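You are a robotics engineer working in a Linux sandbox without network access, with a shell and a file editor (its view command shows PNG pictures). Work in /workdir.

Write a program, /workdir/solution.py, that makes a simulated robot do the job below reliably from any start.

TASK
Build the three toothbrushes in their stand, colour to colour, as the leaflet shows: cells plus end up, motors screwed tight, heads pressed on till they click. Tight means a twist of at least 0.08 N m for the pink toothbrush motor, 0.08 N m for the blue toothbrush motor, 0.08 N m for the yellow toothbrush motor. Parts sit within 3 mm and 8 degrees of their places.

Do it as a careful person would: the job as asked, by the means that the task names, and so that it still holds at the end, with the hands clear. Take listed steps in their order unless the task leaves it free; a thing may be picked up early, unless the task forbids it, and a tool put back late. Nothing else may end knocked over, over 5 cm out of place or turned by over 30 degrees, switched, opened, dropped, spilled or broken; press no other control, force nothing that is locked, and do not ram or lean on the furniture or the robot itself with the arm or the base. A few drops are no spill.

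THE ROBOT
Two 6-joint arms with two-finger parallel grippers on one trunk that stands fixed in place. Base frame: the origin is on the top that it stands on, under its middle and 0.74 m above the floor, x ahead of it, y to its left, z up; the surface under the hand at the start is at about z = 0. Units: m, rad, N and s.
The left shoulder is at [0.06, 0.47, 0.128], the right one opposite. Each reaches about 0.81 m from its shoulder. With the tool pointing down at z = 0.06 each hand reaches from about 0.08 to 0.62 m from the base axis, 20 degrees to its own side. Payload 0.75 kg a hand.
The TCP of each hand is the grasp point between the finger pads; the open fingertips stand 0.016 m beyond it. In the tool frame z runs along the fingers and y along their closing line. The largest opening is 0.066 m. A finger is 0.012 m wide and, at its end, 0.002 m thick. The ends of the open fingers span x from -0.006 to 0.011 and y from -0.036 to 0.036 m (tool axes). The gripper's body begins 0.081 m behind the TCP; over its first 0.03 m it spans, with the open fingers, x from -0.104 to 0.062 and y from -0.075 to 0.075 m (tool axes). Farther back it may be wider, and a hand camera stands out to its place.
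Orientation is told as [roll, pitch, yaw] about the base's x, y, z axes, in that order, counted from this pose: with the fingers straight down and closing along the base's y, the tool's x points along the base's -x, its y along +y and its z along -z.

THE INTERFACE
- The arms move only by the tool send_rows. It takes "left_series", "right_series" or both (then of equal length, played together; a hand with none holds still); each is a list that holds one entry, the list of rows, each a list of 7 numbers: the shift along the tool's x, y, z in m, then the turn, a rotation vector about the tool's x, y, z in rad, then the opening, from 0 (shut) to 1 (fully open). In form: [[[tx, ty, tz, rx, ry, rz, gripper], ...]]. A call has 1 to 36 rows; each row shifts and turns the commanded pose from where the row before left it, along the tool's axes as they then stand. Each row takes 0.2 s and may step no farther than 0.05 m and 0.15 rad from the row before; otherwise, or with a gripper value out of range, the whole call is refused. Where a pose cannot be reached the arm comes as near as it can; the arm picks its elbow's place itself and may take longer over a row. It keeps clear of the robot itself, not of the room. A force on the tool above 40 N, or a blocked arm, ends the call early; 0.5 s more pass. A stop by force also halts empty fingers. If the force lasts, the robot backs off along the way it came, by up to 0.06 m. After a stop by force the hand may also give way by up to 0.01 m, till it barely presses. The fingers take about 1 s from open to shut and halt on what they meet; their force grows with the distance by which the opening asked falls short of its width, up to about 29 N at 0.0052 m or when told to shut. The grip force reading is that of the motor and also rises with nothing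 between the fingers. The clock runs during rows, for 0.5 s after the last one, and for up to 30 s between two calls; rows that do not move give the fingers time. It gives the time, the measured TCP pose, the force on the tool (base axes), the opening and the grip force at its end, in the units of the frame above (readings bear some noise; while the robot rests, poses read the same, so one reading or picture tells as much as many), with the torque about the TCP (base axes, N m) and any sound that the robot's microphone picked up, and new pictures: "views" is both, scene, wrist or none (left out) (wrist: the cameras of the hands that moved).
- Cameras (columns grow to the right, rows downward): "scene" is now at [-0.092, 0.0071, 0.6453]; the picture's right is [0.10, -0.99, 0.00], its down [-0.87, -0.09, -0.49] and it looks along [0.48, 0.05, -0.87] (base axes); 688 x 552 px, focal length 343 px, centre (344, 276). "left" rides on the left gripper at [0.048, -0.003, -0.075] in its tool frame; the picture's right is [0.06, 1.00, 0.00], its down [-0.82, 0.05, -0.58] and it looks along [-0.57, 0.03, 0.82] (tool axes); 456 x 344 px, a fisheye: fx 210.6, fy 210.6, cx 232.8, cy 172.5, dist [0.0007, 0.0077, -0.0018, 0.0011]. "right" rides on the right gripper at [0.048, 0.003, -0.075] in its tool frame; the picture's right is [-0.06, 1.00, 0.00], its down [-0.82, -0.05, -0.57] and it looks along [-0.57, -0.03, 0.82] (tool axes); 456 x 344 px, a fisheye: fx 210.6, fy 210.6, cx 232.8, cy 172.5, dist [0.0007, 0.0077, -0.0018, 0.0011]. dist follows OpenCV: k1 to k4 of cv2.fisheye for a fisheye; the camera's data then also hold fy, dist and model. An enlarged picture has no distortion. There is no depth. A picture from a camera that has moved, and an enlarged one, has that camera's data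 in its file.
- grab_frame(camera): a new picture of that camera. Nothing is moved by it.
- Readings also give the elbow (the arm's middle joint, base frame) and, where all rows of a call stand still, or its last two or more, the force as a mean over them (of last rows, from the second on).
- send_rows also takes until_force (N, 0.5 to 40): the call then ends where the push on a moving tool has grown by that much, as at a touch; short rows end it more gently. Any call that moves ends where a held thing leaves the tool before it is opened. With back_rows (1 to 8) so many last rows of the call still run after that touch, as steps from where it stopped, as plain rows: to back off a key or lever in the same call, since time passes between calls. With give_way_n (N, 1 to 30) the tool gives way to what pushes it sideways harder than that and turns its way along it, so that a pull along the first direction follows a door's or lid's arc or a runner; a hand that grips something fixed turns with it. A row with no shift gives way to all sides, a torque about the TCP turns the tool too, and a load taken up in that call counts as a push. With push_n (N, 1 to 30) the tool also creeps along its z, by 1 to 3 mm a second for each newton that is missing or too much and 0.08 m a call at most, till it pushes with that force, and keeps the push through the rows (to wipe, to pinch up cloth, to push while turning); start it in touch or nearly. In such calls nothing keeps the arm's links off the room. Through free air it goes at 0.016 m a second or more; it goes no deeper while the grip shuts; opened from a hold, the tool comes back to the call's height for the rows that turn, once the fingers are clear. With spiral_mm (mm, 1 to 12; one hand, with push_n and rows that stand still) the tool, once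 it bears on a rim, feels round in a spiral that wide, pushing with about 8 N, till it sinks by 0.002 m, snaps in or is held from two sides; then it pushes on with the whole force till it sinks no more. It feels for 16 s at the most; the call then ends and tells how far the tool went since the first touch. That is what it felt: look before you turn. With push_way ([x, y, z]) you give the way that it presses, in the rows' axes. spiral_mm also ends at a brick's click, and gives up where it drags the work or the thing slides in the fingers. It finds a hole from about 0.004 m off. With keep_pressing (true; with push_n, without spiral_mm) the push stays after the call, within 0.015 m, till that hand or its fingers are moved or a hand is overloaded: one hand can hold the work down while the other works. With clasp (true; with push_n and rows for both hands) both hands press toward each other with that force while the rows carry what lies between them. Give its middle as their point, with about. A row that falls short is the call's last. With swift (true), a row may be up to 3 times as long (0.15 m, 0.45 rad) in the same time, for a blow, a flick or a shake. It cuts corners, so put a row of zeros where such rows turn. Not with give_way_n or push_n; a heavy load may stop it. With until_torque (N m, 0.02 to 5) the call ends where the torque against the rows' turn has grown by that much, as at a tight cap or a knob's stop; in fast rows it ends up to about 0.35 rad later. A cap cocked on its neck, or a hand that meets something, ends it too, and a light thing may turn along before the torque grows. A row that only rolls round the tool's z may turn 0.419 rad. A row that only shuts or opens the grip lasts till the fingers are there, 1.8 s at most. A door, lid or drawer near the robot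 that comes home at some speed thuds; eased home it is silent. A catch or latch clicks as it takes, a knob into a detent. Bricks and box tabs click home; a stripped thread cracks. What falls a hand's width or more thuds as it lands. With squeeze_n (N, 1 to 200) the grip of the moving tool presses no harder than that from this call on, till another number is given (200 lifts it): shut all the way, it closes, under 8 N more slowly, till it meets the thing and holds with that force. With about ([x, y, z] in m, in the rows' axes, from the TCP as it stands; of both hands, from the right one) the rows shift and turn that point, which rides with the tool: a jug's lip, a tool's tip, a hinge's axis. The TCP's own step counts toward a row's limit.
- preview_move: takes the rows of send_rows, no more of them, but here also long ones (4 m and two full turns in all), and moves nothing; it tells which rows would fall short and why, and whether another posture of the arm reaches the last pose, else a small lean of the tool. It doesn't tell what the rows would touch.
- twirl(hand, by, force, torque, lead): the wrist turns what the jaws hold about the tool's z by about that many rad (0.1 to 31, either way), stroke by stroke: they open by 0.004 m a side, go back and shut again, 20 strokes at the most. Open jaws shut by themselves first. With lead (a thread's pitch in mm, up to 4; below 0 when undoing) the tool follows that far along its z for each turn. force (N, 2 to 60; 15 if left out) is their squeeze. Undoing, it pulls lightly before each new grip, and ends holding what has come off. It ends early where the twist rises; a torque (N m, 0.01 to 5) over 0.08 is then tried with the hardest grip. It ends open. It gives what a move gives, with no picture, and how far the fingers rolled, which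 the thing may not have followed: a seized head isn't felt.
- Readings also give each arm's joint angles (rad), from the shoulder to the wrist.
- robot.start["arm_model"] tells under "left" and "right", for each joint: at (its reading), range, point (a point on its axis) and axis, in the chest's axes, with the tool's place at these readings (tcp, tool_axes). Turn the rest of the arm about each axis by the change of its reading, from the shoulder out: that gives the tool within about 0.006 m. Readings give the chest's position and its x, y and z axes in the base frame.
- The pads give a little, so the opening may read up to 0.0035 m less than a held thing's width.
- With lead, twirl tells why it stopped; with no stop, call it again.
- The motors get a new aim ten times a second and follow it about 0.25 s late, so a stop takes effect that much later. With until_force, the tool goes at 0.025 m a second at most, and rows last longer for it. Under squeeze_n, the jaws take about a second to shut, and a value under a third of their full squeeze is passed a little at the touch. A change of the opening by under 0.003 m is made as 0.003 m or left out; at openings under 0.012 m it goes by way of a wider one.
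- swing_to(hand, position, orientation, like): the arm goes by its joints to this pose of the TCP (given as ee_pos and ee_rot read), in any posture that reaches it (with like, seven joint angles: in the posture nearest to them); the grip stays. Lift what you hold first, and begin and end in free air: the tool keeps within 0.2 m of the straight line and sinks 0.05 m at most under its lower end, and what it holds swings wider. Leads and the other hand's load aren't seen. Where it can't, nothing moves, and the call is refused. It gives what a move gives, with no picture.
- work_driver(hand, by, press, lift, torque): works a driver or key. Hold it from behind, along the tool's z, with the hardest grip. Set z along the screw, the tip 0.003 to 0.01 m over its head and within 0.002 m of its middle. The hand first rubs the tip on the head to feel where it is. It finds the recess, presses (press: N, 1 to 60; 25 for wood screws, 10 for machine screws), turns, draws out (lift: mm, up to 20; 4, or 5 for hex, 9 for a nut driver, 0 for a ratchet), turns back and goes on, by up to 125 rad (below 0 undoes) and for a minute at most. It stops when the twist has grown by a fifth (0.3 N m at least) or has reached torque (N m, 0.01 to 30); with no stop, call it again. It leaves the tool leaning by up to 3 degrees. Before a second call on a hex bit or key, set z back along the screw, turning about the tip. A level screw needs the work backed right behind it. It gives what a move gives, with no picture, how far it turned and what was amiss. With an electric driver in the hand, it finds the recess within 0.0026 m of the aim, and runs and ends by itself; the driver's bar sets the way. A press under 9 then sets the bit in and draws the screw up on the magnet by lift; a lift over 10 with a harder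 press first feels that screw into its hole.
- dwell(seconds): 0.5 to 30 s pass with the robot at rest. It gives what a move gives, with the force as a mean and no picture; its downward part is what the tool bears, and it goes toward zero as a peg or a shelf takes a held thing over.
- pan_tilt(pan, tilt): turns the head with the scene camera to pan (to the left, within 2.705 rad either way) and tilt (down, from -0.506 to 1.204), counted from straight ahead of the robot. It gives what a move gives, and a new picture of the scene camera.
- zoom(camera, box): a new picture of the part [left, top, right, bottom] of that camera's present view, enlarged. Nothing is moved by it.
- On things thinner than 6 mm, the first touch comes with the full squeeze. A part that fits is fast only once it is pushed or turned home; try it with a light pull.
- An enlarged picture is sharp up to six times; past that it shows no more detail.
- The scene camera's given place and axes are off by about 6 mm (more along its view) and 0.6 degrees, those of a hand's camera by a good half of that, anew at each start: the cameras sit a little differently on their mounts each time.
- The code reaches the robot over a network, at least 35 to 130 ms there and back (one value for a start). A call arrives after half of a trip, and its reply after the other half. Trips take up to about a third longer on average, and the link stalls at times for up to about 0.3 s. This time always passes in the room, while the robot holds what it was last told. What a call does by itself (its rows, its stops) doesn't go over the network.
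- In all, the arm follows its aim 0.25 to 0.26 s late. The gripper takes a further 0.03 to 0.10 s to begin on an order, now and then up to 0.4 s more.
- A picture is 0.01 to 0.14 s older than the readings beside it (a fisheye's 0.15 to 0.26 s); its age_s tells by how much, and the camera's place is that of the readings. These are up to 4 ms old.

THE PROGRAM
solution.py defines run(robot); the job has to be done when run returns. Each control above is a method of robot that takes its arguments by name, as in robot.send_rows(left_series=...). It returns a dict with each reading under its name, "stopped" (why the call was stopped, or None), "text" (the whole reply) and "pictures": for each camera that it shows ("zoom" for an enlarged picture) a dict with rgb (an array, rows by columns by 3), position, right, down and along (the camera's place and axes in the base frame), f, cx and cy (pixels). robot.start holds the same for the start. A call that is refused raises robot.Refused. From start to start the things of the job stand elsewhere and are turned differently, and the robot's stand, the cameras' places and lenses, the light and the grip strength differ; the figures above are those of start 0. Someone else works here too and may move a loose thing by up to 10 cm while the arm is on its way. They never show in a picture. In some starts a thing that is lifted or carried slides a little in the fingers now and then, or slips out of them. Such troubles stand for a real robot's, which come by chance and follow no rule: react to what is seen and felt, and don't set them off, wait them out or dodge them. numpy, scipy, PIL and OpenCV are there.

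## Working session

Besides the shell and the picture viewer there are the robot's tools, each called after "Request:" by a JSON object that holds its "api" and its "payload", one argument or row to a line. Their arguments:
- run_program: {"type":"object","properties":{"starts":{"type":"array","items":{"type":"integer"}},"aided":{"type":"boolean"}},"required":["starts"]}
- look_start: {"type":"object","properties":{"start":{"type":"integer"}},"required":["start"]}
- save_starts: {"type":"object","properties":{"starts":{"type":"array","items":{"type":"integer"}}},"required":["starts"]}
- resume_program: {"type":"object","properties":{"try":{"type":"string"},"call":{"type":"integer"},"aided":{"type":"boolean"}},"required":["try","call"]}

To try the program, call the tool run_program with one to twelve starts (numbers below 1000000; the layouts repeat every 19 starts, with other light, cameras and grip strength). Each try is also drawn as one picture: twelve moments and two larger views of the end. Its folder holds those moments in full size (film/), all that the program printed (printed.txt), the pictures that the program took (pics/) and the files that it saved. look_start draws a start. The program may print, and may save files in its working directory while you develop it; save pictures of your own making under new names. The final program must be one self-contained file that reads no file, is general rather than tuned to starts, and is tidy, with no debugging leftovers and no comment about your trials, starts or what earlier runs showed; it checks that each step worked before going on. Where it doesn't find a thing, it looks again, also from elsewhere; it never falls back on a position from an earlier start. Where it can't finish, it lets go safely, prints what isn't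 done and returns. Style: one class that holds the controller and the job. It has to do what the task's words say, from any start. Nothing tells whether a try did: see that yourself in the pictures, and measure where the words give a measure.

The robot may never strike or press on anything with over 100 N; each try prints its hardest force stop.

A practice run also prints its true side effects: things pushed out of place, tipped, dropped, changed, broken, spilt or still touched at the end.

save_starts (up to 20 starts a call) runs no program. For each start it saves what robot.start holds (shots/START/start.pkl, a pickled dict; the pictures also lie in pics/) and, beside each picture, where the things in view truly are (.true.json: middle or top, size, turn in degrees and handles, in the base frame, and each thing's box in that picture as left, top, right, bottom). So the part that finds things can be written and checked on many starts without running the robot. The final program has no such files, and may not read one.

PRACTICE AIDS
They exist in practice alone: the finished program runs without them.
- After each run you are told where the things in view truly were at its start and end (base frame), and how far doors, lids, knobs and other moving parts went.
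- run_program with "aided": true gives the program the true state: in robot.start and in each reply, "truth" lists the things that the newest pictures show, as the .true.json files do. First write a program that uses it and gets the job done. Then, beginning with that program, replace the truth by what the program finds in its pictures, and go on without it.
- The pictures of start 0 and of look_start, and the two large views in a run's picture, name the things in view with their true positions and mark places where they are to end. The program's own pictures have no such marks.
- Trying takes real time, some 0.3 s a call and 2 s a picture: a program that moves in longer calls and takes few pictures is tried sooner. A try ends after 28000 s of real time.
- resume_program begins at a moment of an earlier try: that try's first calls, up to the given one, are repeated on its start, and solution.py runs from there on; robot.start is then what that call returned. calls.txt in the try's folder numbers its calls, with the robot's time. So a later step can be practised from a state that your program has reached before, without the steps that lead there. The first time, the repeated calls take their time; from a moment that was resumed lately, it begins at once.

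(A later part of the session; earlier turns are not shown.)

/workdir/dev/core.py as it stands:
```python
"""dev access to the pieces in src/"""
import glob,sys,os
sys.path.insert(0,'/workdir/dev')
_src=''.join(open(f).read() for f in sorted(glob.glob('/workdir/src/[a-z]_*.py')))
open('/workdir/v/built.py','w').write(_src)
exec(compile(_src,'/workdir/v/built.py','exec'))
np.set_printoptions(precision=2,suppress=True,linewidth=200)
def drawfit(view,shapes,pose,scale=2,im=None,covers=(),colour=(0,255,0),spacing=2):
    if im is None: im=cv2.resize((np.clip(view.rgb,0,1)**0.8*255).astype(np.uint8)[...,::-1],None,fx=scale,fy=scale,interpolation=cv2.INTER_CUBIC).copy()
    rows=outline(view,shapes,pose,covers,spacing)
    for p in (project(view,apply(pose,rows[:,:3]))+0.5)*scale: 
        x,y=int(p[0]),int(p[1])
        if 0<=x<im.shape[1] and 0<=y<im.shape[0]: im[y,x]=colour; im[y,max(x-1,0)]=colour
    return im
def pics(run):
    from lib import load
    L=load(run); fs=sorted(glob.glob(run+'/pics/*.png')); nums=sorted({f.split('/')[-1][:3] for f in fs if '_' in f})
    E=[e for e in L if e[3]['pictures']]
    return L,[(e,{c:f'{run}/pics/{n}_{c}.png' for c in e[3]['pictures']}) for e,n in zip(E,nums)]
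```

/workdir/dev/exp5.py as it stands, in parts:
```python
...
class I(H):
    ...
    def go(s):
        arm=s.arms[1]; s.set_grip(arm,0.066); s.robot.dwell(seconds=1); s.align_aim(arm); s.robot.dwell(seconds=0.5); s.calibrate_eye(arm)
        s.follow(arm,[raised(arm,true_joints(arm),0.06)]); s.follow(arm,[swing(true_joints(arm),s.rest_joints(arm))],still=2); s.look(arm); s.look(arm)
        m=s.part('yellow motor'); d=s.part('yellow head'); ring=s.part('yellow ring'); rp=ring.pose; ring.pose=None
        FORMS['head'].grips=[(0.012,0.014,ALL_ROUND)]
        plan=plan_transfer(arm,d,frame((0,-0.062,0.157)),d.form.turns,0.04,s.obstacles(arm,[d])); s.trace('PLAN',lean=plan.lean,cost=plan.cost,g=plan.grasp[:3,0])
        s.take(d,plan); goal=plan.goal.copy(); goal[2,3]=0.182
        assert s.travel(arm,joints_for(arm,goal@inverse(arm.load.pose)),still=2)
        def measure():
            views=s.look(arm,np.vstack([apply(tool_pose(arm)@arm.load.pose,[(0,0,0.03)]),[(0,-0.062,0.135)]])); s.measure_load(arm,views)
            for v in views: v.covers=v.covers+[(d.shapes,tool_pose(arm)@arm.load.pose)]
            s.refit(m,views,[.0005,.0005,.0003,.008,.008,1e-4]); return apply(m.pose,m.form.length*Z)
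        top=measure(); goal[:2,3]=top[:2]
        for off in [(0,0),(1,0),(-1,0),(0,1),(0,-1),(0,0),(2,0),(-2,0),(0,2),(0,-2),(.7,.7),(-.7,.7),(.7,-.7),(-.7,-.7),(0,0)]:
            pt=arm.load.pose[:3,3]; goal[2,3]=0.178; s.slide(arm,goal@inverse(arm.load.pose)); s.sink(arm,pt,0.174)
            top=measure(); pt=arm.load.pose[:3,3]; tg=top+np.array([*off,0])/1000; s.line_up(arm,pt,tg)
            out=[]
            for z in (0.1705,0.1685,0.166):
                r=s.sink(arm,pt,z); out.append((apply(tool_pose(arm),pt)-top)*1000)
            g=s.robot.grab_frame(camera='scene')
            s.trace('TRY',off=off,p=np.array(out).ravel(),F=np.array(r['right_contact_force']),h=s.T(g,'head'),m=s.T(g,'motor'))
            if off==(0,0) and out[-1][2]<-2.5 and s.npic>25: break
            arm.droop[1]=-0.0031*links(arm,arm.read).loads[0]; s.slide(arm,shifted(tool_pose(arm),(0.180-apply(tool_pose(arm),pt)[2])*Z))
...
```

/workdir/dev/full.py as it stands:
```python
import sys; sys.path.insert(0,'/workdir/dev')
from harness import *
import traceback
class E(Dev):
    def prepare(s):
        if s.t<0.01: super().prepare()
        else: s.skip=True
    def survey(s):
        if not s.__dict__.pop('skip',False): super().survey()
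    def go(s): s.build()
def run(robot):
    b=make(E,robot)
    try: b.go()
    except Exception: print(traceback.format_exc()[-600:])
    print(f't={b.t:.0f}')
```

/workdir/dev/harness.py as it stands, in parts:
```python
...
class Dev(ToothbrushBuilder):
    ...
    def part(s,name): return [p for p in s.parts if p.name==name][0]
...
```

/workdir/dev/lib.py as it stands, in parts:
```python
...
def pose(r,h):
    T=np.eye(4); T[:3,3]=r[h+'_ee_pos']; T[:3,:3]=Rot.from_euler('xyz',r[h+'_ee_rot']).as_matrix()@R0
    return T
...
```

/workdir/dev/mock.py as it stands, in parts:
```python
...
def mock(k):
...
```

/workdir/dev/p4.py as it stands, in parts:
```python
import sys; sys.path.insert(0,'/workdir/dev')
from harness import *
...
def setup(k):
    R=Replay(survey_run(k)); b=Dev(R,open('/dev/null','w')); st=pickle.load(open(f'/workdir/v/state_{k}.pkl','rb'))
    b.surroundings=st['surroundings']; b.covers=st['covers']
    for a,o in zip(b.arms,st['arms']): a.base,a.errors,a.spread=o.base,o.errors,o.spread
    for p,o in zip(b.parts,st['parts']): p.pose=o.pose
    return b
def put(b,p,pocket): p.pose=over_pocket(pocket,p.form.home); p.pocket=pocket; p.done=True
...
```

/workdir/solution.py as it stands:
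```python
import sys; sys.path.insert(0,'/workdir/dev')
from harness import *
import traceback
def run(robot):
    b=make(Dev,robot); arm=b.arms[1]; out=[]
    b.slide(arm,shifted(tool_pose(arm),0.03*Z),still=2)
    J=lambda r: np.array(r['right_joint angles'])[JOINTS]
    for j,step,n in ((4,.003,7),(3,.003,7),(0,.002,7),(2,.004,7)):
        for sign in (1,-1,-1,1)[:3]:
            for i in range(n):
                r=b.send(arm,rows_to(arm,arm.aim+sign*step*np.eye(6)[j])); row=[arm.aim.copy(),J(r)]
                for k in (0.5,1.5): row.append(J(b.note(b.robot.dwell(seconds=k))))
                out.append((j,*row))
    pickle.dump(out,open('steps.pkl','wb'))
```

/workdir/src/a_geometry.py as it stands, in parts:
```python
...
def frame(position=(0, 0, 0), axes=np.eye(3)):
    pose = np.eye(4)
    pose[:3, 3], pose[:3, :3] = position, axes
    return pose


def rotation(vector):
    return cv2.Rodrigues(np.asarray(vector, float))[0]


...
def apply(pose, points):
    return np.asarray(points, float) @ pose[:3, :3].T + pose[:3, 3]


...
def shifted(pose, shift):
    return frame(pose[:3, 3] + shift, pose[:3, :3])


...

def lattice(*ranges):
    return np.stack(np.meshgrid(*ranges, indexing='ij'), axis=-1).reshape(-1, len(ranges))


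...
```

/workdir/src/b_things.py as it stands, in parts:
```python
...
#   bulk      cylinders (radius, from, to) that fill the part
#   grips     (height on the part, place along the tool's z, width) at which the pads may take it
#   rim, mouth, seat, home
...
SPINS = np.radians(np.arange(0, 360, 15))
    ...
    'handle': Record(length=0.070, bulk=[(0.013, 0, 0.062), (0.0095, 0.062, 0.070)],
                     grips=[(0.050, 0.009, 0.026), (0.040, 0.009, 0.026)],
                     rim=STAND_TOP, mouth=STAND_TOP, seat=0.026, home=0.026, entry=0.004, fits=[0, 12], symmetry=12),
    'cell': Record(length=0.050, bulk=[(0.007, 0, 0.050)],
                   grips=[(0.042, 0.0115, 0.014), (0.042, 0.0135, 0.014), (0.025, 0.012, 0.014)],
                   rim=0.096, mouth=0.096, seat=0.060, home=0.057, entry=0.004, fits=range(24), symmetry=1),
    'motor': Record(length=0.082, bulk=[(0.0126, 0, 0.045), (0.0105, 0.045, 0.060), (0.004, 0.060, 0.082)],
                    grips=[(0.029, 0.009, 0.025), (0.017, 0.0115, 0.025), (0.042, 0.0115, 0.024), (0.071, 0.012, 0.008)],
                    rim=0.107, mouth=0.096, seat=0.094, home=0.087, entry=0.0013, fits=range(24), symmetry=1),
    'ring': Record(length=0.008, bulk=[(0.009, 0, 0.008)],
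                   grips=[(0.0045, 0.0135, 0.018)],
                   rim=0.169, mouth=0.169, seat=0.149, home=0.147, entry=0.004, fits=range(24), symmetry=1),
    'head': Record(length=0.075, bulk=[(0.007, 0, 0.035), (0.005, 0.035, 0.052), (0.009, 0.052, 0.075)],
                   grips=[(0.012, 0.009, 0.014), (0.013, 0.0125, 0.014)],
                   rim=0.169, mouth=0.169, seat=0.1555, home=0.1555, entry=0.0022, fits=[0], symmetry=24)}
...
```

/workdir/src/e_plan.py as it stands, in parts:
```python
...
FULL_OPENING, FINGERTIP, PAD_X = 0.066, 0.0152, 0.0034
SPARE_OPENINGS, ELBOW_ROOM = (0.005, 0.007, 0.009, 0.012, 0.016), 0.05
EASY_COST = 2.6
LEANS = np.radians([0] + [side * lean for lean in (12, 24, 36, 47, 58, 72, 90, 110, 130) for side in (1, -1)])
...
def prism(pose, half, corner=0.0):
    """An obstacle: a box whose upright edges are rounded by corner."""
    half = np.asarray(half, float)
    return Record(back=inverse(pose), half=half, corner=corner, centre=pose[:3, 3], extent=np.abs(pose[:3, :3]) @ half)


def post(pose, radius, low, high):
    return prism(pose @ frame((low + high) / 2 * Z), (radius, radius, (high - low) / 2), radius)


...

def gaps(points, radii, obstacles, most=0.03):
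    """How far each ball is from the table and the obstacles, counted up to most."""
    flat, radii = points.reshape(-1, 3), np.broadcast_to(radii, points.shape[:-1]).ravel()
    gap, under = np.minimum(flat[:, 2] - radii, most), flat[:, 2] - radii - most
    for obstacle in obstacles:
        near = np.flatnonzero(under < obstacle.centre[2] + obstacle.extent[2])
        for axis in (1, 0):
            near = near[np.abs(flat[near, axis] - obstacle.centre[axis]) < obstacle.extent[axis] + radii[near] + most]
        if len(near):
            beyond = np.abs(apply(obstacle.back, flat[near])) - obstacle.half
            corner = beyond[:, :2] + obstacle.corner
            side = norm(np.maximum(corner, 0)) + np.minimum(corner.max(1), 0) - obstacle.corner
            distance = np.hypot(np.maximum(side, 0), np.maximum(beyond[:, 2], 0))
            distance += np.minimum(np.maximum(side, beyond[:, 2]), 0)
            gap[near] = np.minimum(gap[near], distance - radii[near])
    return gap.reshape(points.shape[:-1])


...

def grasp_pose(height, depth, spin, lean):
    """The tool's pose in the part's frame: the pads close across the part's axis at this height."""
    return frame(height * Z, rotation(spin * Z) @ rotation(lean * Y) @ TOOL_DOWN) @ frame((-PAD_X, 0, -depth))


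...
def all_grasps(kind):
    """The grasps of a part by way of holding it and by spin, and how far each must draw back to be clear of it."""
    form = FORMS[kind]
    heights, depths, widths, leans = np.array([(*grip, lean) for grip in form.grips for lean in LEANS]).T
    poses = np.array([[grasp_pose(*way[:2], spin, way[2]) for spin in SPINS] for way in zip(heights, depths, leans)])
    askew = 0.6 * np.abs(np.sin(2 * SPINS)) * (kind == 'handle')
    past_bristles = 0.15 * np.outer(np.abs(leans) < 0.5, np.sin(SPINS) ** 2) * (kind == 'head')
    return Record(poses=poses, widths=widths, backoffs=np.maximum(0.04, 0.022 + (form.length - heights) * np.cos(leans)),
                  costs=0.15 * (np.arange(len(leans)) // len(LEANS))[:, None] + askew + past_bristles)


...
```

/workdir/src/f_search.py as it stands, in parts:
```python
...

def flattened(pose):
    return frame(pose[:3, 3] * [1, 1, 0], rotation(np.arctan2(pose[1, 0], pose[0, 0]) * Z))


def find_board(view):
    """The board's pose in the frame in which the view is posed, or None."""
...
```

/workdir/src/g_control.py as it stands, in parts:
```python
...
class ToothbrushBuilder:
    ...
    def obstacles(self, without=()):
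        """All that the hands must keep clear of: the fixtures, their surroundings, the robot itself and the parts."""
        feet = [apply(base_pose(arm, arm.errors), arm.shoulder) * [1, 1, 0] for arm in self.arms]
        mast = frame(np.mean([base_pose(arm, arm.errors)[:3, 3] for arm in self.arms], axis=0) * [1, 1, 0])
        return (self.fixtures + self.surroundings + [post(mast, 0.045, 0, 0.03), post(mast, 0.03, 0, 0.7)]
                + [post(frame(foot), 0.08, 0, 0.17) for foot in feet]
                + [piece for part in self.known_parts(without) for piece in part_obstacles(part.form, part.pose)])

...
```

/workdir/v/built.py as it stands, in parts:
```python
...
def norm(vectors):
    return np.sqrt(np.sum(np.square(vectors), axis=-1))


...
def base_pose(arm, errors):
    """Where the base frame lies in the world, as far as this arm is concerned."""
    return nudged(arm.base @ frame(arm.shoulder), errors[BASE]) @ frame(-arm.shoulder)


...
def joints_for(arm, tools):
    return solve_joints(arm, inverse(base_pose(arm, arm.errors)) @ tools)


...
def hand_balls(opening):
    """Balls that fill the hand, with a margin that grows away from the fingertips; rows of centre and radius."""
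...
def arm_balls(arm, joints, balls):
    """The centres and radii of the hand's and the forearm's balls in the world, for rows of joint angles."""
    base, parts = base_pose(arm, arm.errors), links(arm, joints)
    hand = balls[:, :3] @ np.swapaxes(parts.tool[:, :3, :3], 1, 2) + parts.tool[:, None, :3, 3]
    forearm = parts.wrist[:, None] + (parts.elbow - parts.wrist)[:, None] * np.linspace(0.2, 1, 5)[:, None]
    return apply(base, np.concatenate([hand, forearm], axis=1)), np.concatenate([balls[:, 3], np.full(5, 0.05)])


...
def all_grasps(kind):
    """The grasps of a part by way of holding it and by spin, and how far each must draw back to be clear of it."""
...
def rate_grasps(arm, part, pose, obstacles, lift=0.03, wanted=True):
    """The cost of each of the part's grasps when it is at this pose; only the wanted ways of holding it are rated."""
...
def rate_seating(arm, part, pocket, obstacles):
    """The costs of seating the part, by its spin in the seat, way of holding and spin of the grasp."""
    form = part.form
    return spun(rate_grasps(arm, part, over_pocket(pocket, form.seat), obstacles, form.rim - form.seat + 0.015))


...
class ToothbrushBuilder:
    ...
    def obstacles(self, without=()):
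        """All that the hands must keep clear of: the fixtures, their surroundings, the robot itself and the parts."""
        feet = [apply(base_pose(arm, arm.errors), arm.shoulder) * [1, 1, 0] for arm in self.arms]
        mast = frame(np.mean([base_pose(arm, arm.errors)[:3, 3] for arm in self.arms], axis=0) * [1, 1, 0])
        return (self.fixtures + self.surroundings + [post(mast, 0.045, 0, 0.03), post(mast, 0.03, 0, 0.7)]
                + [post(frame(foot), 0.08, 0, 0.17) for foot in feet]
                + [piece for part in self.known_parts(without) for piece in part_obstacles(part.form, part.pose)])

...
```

```bash
cd /workdir; ls shots/2/pics | head; ls runs/020_start2 | head -20; ls runs/020_start2/film | head
```

```text
000_left.json
000_left.png
000_left.true.json
000_right.json
000_right.png
000_right.true.json
000_scene.json
000_scene.png
000_scene.true.json
calls.txt
ck
f001_refit.jpg
f002_load.jpg
f003_refit.jpg
f004_refit.jpg
f005_load.jpg
f006_refit.jpg
f007_load.jpg
f008_refit.jpg
f009_load.jpg
f010_refit.jpg
f011_refit.jpg
f012_refit.jpg
f013_load.jpg
f014_refit.jpg
f015_refit.jpg
f016_refit.jpg
f017_refit.jpg
f018_refit.jpg
00_0s.png
01_16s.png
02_40s.png
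03_61s.png
04_78s.png
05_94s.png
06_111s.png
07_136s.png
08_228s.png
09_284s.png
```

View /workdir/shots/2/pics/000_scene.png

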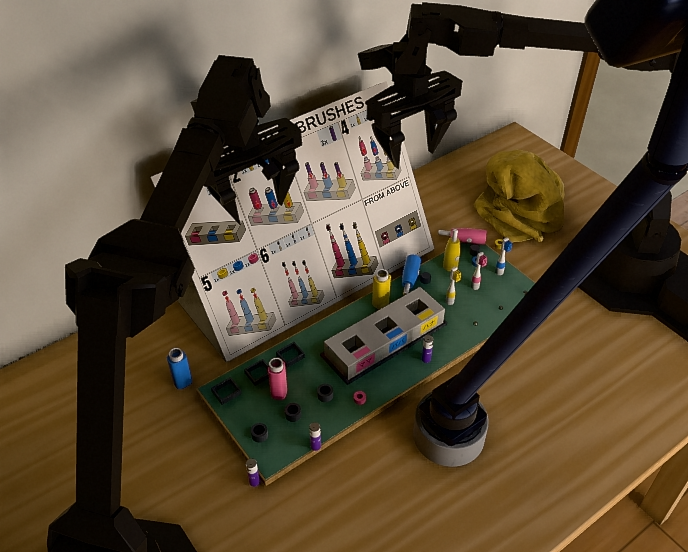

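```bash
cd /workdir; export OMP_NUM_THREADS=1; python3 - <<'EOF'
def sub(path, old, new, count=1):
    s=open(path).read()
    assert old in s, (path, old[:60])
    open(path,'w').write(s.replace(old,new,count))
sub('/workdir/src/g_control.py','''        feet = [apply(base_pose(arm, arm.errors), arm.shoulder) * [1, 1, 0] for arm in self.arms]
        mast = frame(np.mean([base_pose(arm, arm.errors)[:3, 3] for arm in self.arms], axis=0) * [1, 1, 0])
        return (self.fixtures + self.surroundings + [post(mast, 0.045, 0, 0.03), post(mast, 0.03, 0, 0.7)]
                + [post(frame(foot), 0.08, 0, 0.17) for foot in feet]
                + [piece''','''        return (self.fixtures + self.surroundings + robot_obstacles(self.arms)
                + [piece''')
sub('/workdir/src/e_plan.py','''def gaps(points''','''def robot_obstacles(arms):
    """The arms' feet, and the camera mast, which leans backwards and behind which no arm is to reach."""
    bases = [flattened(base_pose(arm, arm.errors)) for arm in arms]
    mast = shifted(bases[0], (bases[1] - bases[0])[:3, 3] / 2)
    feet = [base @ frame(arm.shoulder * [1, 1, 0]) for arm, base in zip(arms, bases)]
    return ([post(mast, 0.045, 0, 0.03), prism(mast @ frame(-0.25 * X), (0.28, 0.03, 0.7), 0.03)]
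            + [post(foot, radius, 0, height) for foot in feet for radius, height in ((0.085, 0.04), (0.055, 0.16))])


def gaps(points''')
s=open('/workdir/src/f_search.py').read()
f='''def flattened(pose):
    return frame(pose[:3, 3] * [1, 1, 0], rotation(np.arctan2(pose[1, 0], pose[0, 0]) * Z))


'''
assert f in s
open('/workdir/src/f_search.py','w').write(s.replace(f,''))
sub('/workdir/src/a_geometry.py','def lattice(',f+'def lattice(')
EOF
(python3 dev/mock.py full 0 1 2 3 4 5 6 7 8 > v/m_a.txt 2>&1 & python3 dev/mock.py full 9 10 11 12 13 14 15 16 17 18 > v/m_b.txt 2>&1; wait) ; cat v/m_a.txt v/m_b.txt | grep -v "All three"
```

```text
Still running in the background as job /tmp/bash_jobs.1000/7b415b8e8903 (pid 6447).
```

```bash
cd /workdir; cat /tmp/bash_jobs.1000/7b415b8e8903/stdout; for k in $(seq 0 18); do echo "$k: $(grep MOVE v/mock_$k.txt | awk '{for(i=1;i<=NF;i++){if($i~/^cost=/)c=substr($i,6); if($i~/^lean=/)l=substr($i,6); if($i~/^pocket=/)p=substr($i,8); if($i~/^w=/)w=substr($i,3)}; if(c+0>2.5||p=="None") printf "%s%s-%s:%s/%d/w%s%s ",substr($4,6,1),substr($5,1,2),substr($6,5,1),c,l,w,(p=="None"?"*":"")}')"; done; grep -h travelled v/mock_*.txt | awk '{for(i=1;i<=NF;i++) if($i~/^lack=/){v=substr($i,6)+0; if(v>4)print v}}' | sort -n | tr '\n' ' '
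```

```text
0 t=1009 calls=360 pics=124 cpu=62 done=15 moves=16 worst=[2.75 2.95 3.91 3.93]
1 t=1005 calls=371 pics=130 cpu=89 done=15 moves=17 worst=[3.17 3.74 4.21 5.94]
2 t=976 calls=368 pics=130 cpu=55 done=15 moves=17 worst=[1.61 2.27 3.94 4.13]
3 t=998 calls=373 pics=130 cpu=62 done=15 moves=17 worst=[1.86 2.28 3.53 6.37]
4 t=948 calls=351 pics=124 cpu=49 done=15 moves=16 worst=[1.55 1.72 2.29 3.1 ]
5 t=1018 calls=386 pics=136 cpu=63 done=15 moves=18 worst=[2.3  3.04 4.16 6.6 ]
6 t=1004 calls=370 pics=130 cpu=60 done=15 moves=17 worst=[2.39 3.73 5.7  6.91]
7 t=992 calls=371 pics=130 cpu=65 done=15 moves=17 worst=[2.21 2.63 3.14 3.72]
8 t=951 calls=365 pics=130 cpu=39 done=15 moves=17 worst=[2.36 2.46 3.99 5.41]
9 t=973 calls=364 pics=130 cpu=59 done=15 moves=17 worst=[2.47 3.2  4.03 4.32]
10 t=985 calls=367 pics=130 cpu=61 done=15 moves=17 worst=[2.29 2.53 3.03 4.7 ]
Trouble: no ring is found within reach
11 t=870 calls=295 pics=106 cpu=58 done=11 moves=13 worst=[1.93 3.02 3.12 7.81]
12 t=1029 calls=385 pics=136 cpu=66 done=15 moves=18 worst=[2.29 3.12 3.49 4.79]
13 t=970 calls=356 pics=124 cpu=49 done=15 moves=16 worst=[2.02 2.19 2.23 6.53]
14 t=940 calls=340 pics=118 cpu=42 done=15 moves=15 worst=[1.47 2.11 2.27 3.1 ]
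15 t=977 calls=370 pics=130 cpu=58 done=15 moves=17 worst=[1.07 1.41 3.02 3.22]
16 t=925 calls=335 pics=118 cpu=92 done=15 moves=15 worst=[1.16 1.5  2.17 2.53]
17 t=970 calls=366 pics=130 cpu=49 done=15 moves=17 worst=[2.07 3.52 4.22 4.23]
18 t=967 calls=364 pics=130 cpu=43 done=15 moves=17 worst=[1.33 2.32 3.17 3.52]
0: bmo-r:2.75/72/w25 pmo-r:3.91/90/w24* ymo-r:3.93/72/w8 bri-l:2.95/12/w18 
1: dce-l:4.21/72/w14* dce-l:5.94/90/w14* dce-l:3.01/47/w14 pmo-r:2.8/47/w25 ymo-r:2.9/58/w25 pri-l:3.17/0/w18 yri-r:3.74/0/w18 phe-r:2.88/24/w14 
2: bmo-r:4.13/90/w25* pmo-r:3.94/90/w25* 
3: bmo-r:3.53/90/w25* bri-r:6.37/130/w18* 
4: pmo-r:3.1/110/w25* 
5: bmo-r:6.6/90/w8* pmo-r:3.04/90/w25* yri-r:4.16/110/w18* 
6: pri-r:6.91/72/w18* ymo-r:3.73/90/w8 bmo-r:5.7/90/w25* 
7: bmo-r:3.14/90/w25* ymo-r:2.63/90/w25 pmo-r:3.72/90/w25* 
8: pmo-r:5.41/110/w8* yri-r:3.99/110/w18* 
9: bha-l:4.32/110/w26* pmo-r:4.03/110/w25* bri-r:3.2/0/w18 
10: bmo-r:4.7/72/w25* pmo-r:3.03/110/w25* bri-r:2.53/0/w18 
11: dce-r:7.81/110/w14* bmo-r:3.12/90/w25* dce-r:3.02/47/w14 
12: bmo-r:3.12/90/w25* dce-l:4.79/72/w14* pmo-r:3.49/110/w25* 
13: bmo-l:6.53/58/w8* 
14: bri-r:3.1/24/w18 
15: bha-l:3.22/90/w26* pmo-r:3.02/90/w25* 
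16: bmo-r:2.53/72/w24 
17: bmo-r:3.52/90/w25* pmo-r:4.22/72/w25* yri-r:4.23/90/w18 
18: bmo-r:3.17/90/w25* pmo-r:3.52/110/w25* 
4.07 4.41 4.69 5.02 5.13 5.27 5.39 5.48 5.74 5.96 6.53 6.54 6.69 8.03 8.04 8.06 8.54 
```

```bash
cd /workdir; export OMP_NUM_THREADS=1; python3 - <<'EOF'
import sys; sys.path.insert(0,'/workdir/dev')
from p4 import *
b=setup(11)
r=b.part('yellow ring')
for i,p in enumerate(b.parts[:9]): put(b,p,i%3)
obs=b.obstacles([r]); a=b.arms[1]
obs2=[o for o in obs if o.centre[1]>-0.42 or o.half[0]>0.09 or o.centre[0]>-.1]
print(len(obs),len(obs2))
c=rate_grasps(a,r,r.pose,obs2); s=rate_seating(a,r,2,obs2).min(axis=0)
foot=apply(base_pose(a,a.errors),a.shoulder)
for w,sp in np.argwhere(np.isfinite(c)):
    T=r.pose@all_grasps('ring').poses[w,sp]; out=[]
    for back in (0,.04):
        q=joints_for(a,(T@frame(-back*Z))[None]); P,R=arm_balls(a,q,hand_balls(.023)); d=norm(P[0,:,:2]-foot[:2])-R; low=P[0,:,2]-R<.16; i=np.argmin(np.where(low,d,9)); out+=[d[i]*1000,P[0,i,2]*1000]
    print(np.degrees(LEANS[w]).round(),sp*15,c[w,sp].round(2),s[w,sp].round(2),np.round(out),q[0])
print([ (o.centre,o.half) for o in b.surroundings])
EOF
```

```text
60 58
36.0 270 3.31 0.87 [ 49. 175.  30. 108.] [-0.0069 -0.6448  2.9208  0.7655  1.016   1.094 ]
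-36.0 90 3.17 0.91 [ 51. 179.  34. 112.] [ 0.0505 -0.6647  2.9117  0.7695  1.0061 -1.9863]
-36.0 105 3.53 0.91 [ 58.  79.  50. 112.] [ 0.0733 -0.4637  2.8074  0.7261  1.0562 -2.2142]
[(array([ 0.2223, -0.0121,  0.1148]), array([0.149, 0.21 , 0.04 ])), (array([ 0.145, -0.445,  0.027]), array([0.046, 0.046, 0.027])), (array([ 0.065 , -0.375 ,  0.0215]), array([0.035 , 0.035 , 0.0215])), (array([ 0.07, -0.42,  0.02]), array([0.032, 0.032, 0.02 ]))]
```

```bash
cd /workdir; export OMP_NUM_THREADS=1; python3 - <<'EOF'
def sub(path, old, new, count=1):
    s=open(path).read()
    assert old in s, (path, old[:60])
    open(path,'w').write(s.replace(old,new,count))
B='/workdir/src/b_things.py'; E='/workdir/src/e_plan.py'
sub(B,"#   grips     (height on the part, place along the tool's z, width) at which the pads may take it",
"#   grips     where the pads may take it, the best first: the height on the part, the place of its axis beside the\n#             pads' middle and along the tool's z, and its width there")
sub(B,"grips=[(0.050, 0.009, 0.026), (0.040, 0.009, 0.026)]","grips=[(0.050, 0, 0.009, 0.026), (0.040, 0, 0.009, 0.026)]")
sub(B,"grips=[(0.042, 0.0115, 0.014), (0.042, 0.0135, 0.014), (0.025, 0.012, 0.014)]","grips=[(0.042, 0, 0.0115, 0.014), (0.042, 0, 0.0135, 0.014), (0.025, 0, 0.012, 0.014)]")
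sub(B,"grips=[(0.029, 0.009, 0.025), (0.017, 0.0115, 0.025), (0.042, 0.0115, 0.024), (0.071, 0.012, 0.008)]","grips=[(0.029, 0, 0.009, 0.025), (0.017, 0, 0.0115, 0.025), (0.042, 0, 0.0115, 0.024),\n                           (0.071, 0, 0.012, 0.008)]")
sub(B,"grips=[(0.0045, 0.0135, 0.018)]","grips=[(0.0045, 0, 0.0135, 0.018), (0.0045, -0.0024, 0.0135, 0.018), (0.0045, 0.0024, 0.0135, 0.018)]")
sub(B,"grips=[(0.012, 0.009, 0.014), (0.013, 0.0125, 0.014)]","grips=[(0.012, 0, 0.009, 0.014), (0.013, 0, 0.0125, 0.014)]")
sub(E,"def grasp_pose(height, depth, spin, lean):","def grasp_pose(height, aside, depth, spin, lean):")
sub(E,"@ frame((-PAD_X, 0, -depth))","@ frame((-PAD_X - aside, 0, -depth))")
sub(E,'''    heights, depths, widths, leans = np.array([(*grip, lean) for grip in form.grips for lean in LEANS]).T
    poses = np.array([[grasp_pose(*way[:2], spin, way[2]) for spin in SPINS] for way in zip(heights, depths, leans)])
''','''    heights, asides, _, widths, leans = np.array([(*grip, lean) for grip in form.grips for lean in LEANS]).T
    poses = np.array([[grasp_pose(*grip[:3], spin, lean) for spin in SPINS] for grip in form.grips for lean in LEANS])
    ranks = 0.15 * (np.arange(len(leans)) // len(LEANS)) + 0.4 * (asides != 0)
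''')
sub(E,"costs=0.15 * (np.arange(len(leans)) // len(LEANS))[:, None] + askew","costs=ranks[:, None] + askew")
sub(E,"0.012, 0.016), 0.05","0.012, 0.016), 0.09")
EOF
python3 - <<'EOF'
import sys; sys.path.insert(0,'/workdir/dev')
from p4 import *
b=setup(11)
r=b.part('yellow ring')
for i,p in enumerate(b.parts[:9]): put(b,p,i%3)
obs=b.obstacles([r]); a=b.arms[1]
c=rate_grasps(a,r,r.pose,obs); s=rate_seating(a,r,2,obs).min(axis=0)
for w,sp in np.argwhere(np.isfinite(c)):
    print(w//len(LEANS),np.degrees(LEANS[w%len(LEANS)]).round(),sp*15,c[w,sp].round(2),s[w,sp].round(2))
EOF
```

```text
0 12.0 270 2.81 0.2
0 -12.0 90 3.65 0.21
0 -24.0 90 3.79 0.44
1 -12.0 90 3.51 0.75
2 12.0 270 3.62 0.92
2 12.0 285 4.36 0.92
2 -24.0 90 4.04 0.99
```

```bash
cd /workdir
cp dev/full.py solution.py; export OMP_NUM_THREADS=1; python3 dev/mock.py full 11
```

```text
All three toothbrushes are built.
11 t=976 calls=364 pics=130 cpu=53 done=15 moves=17 worst=[3.   3.02 3.12 7.81]
```

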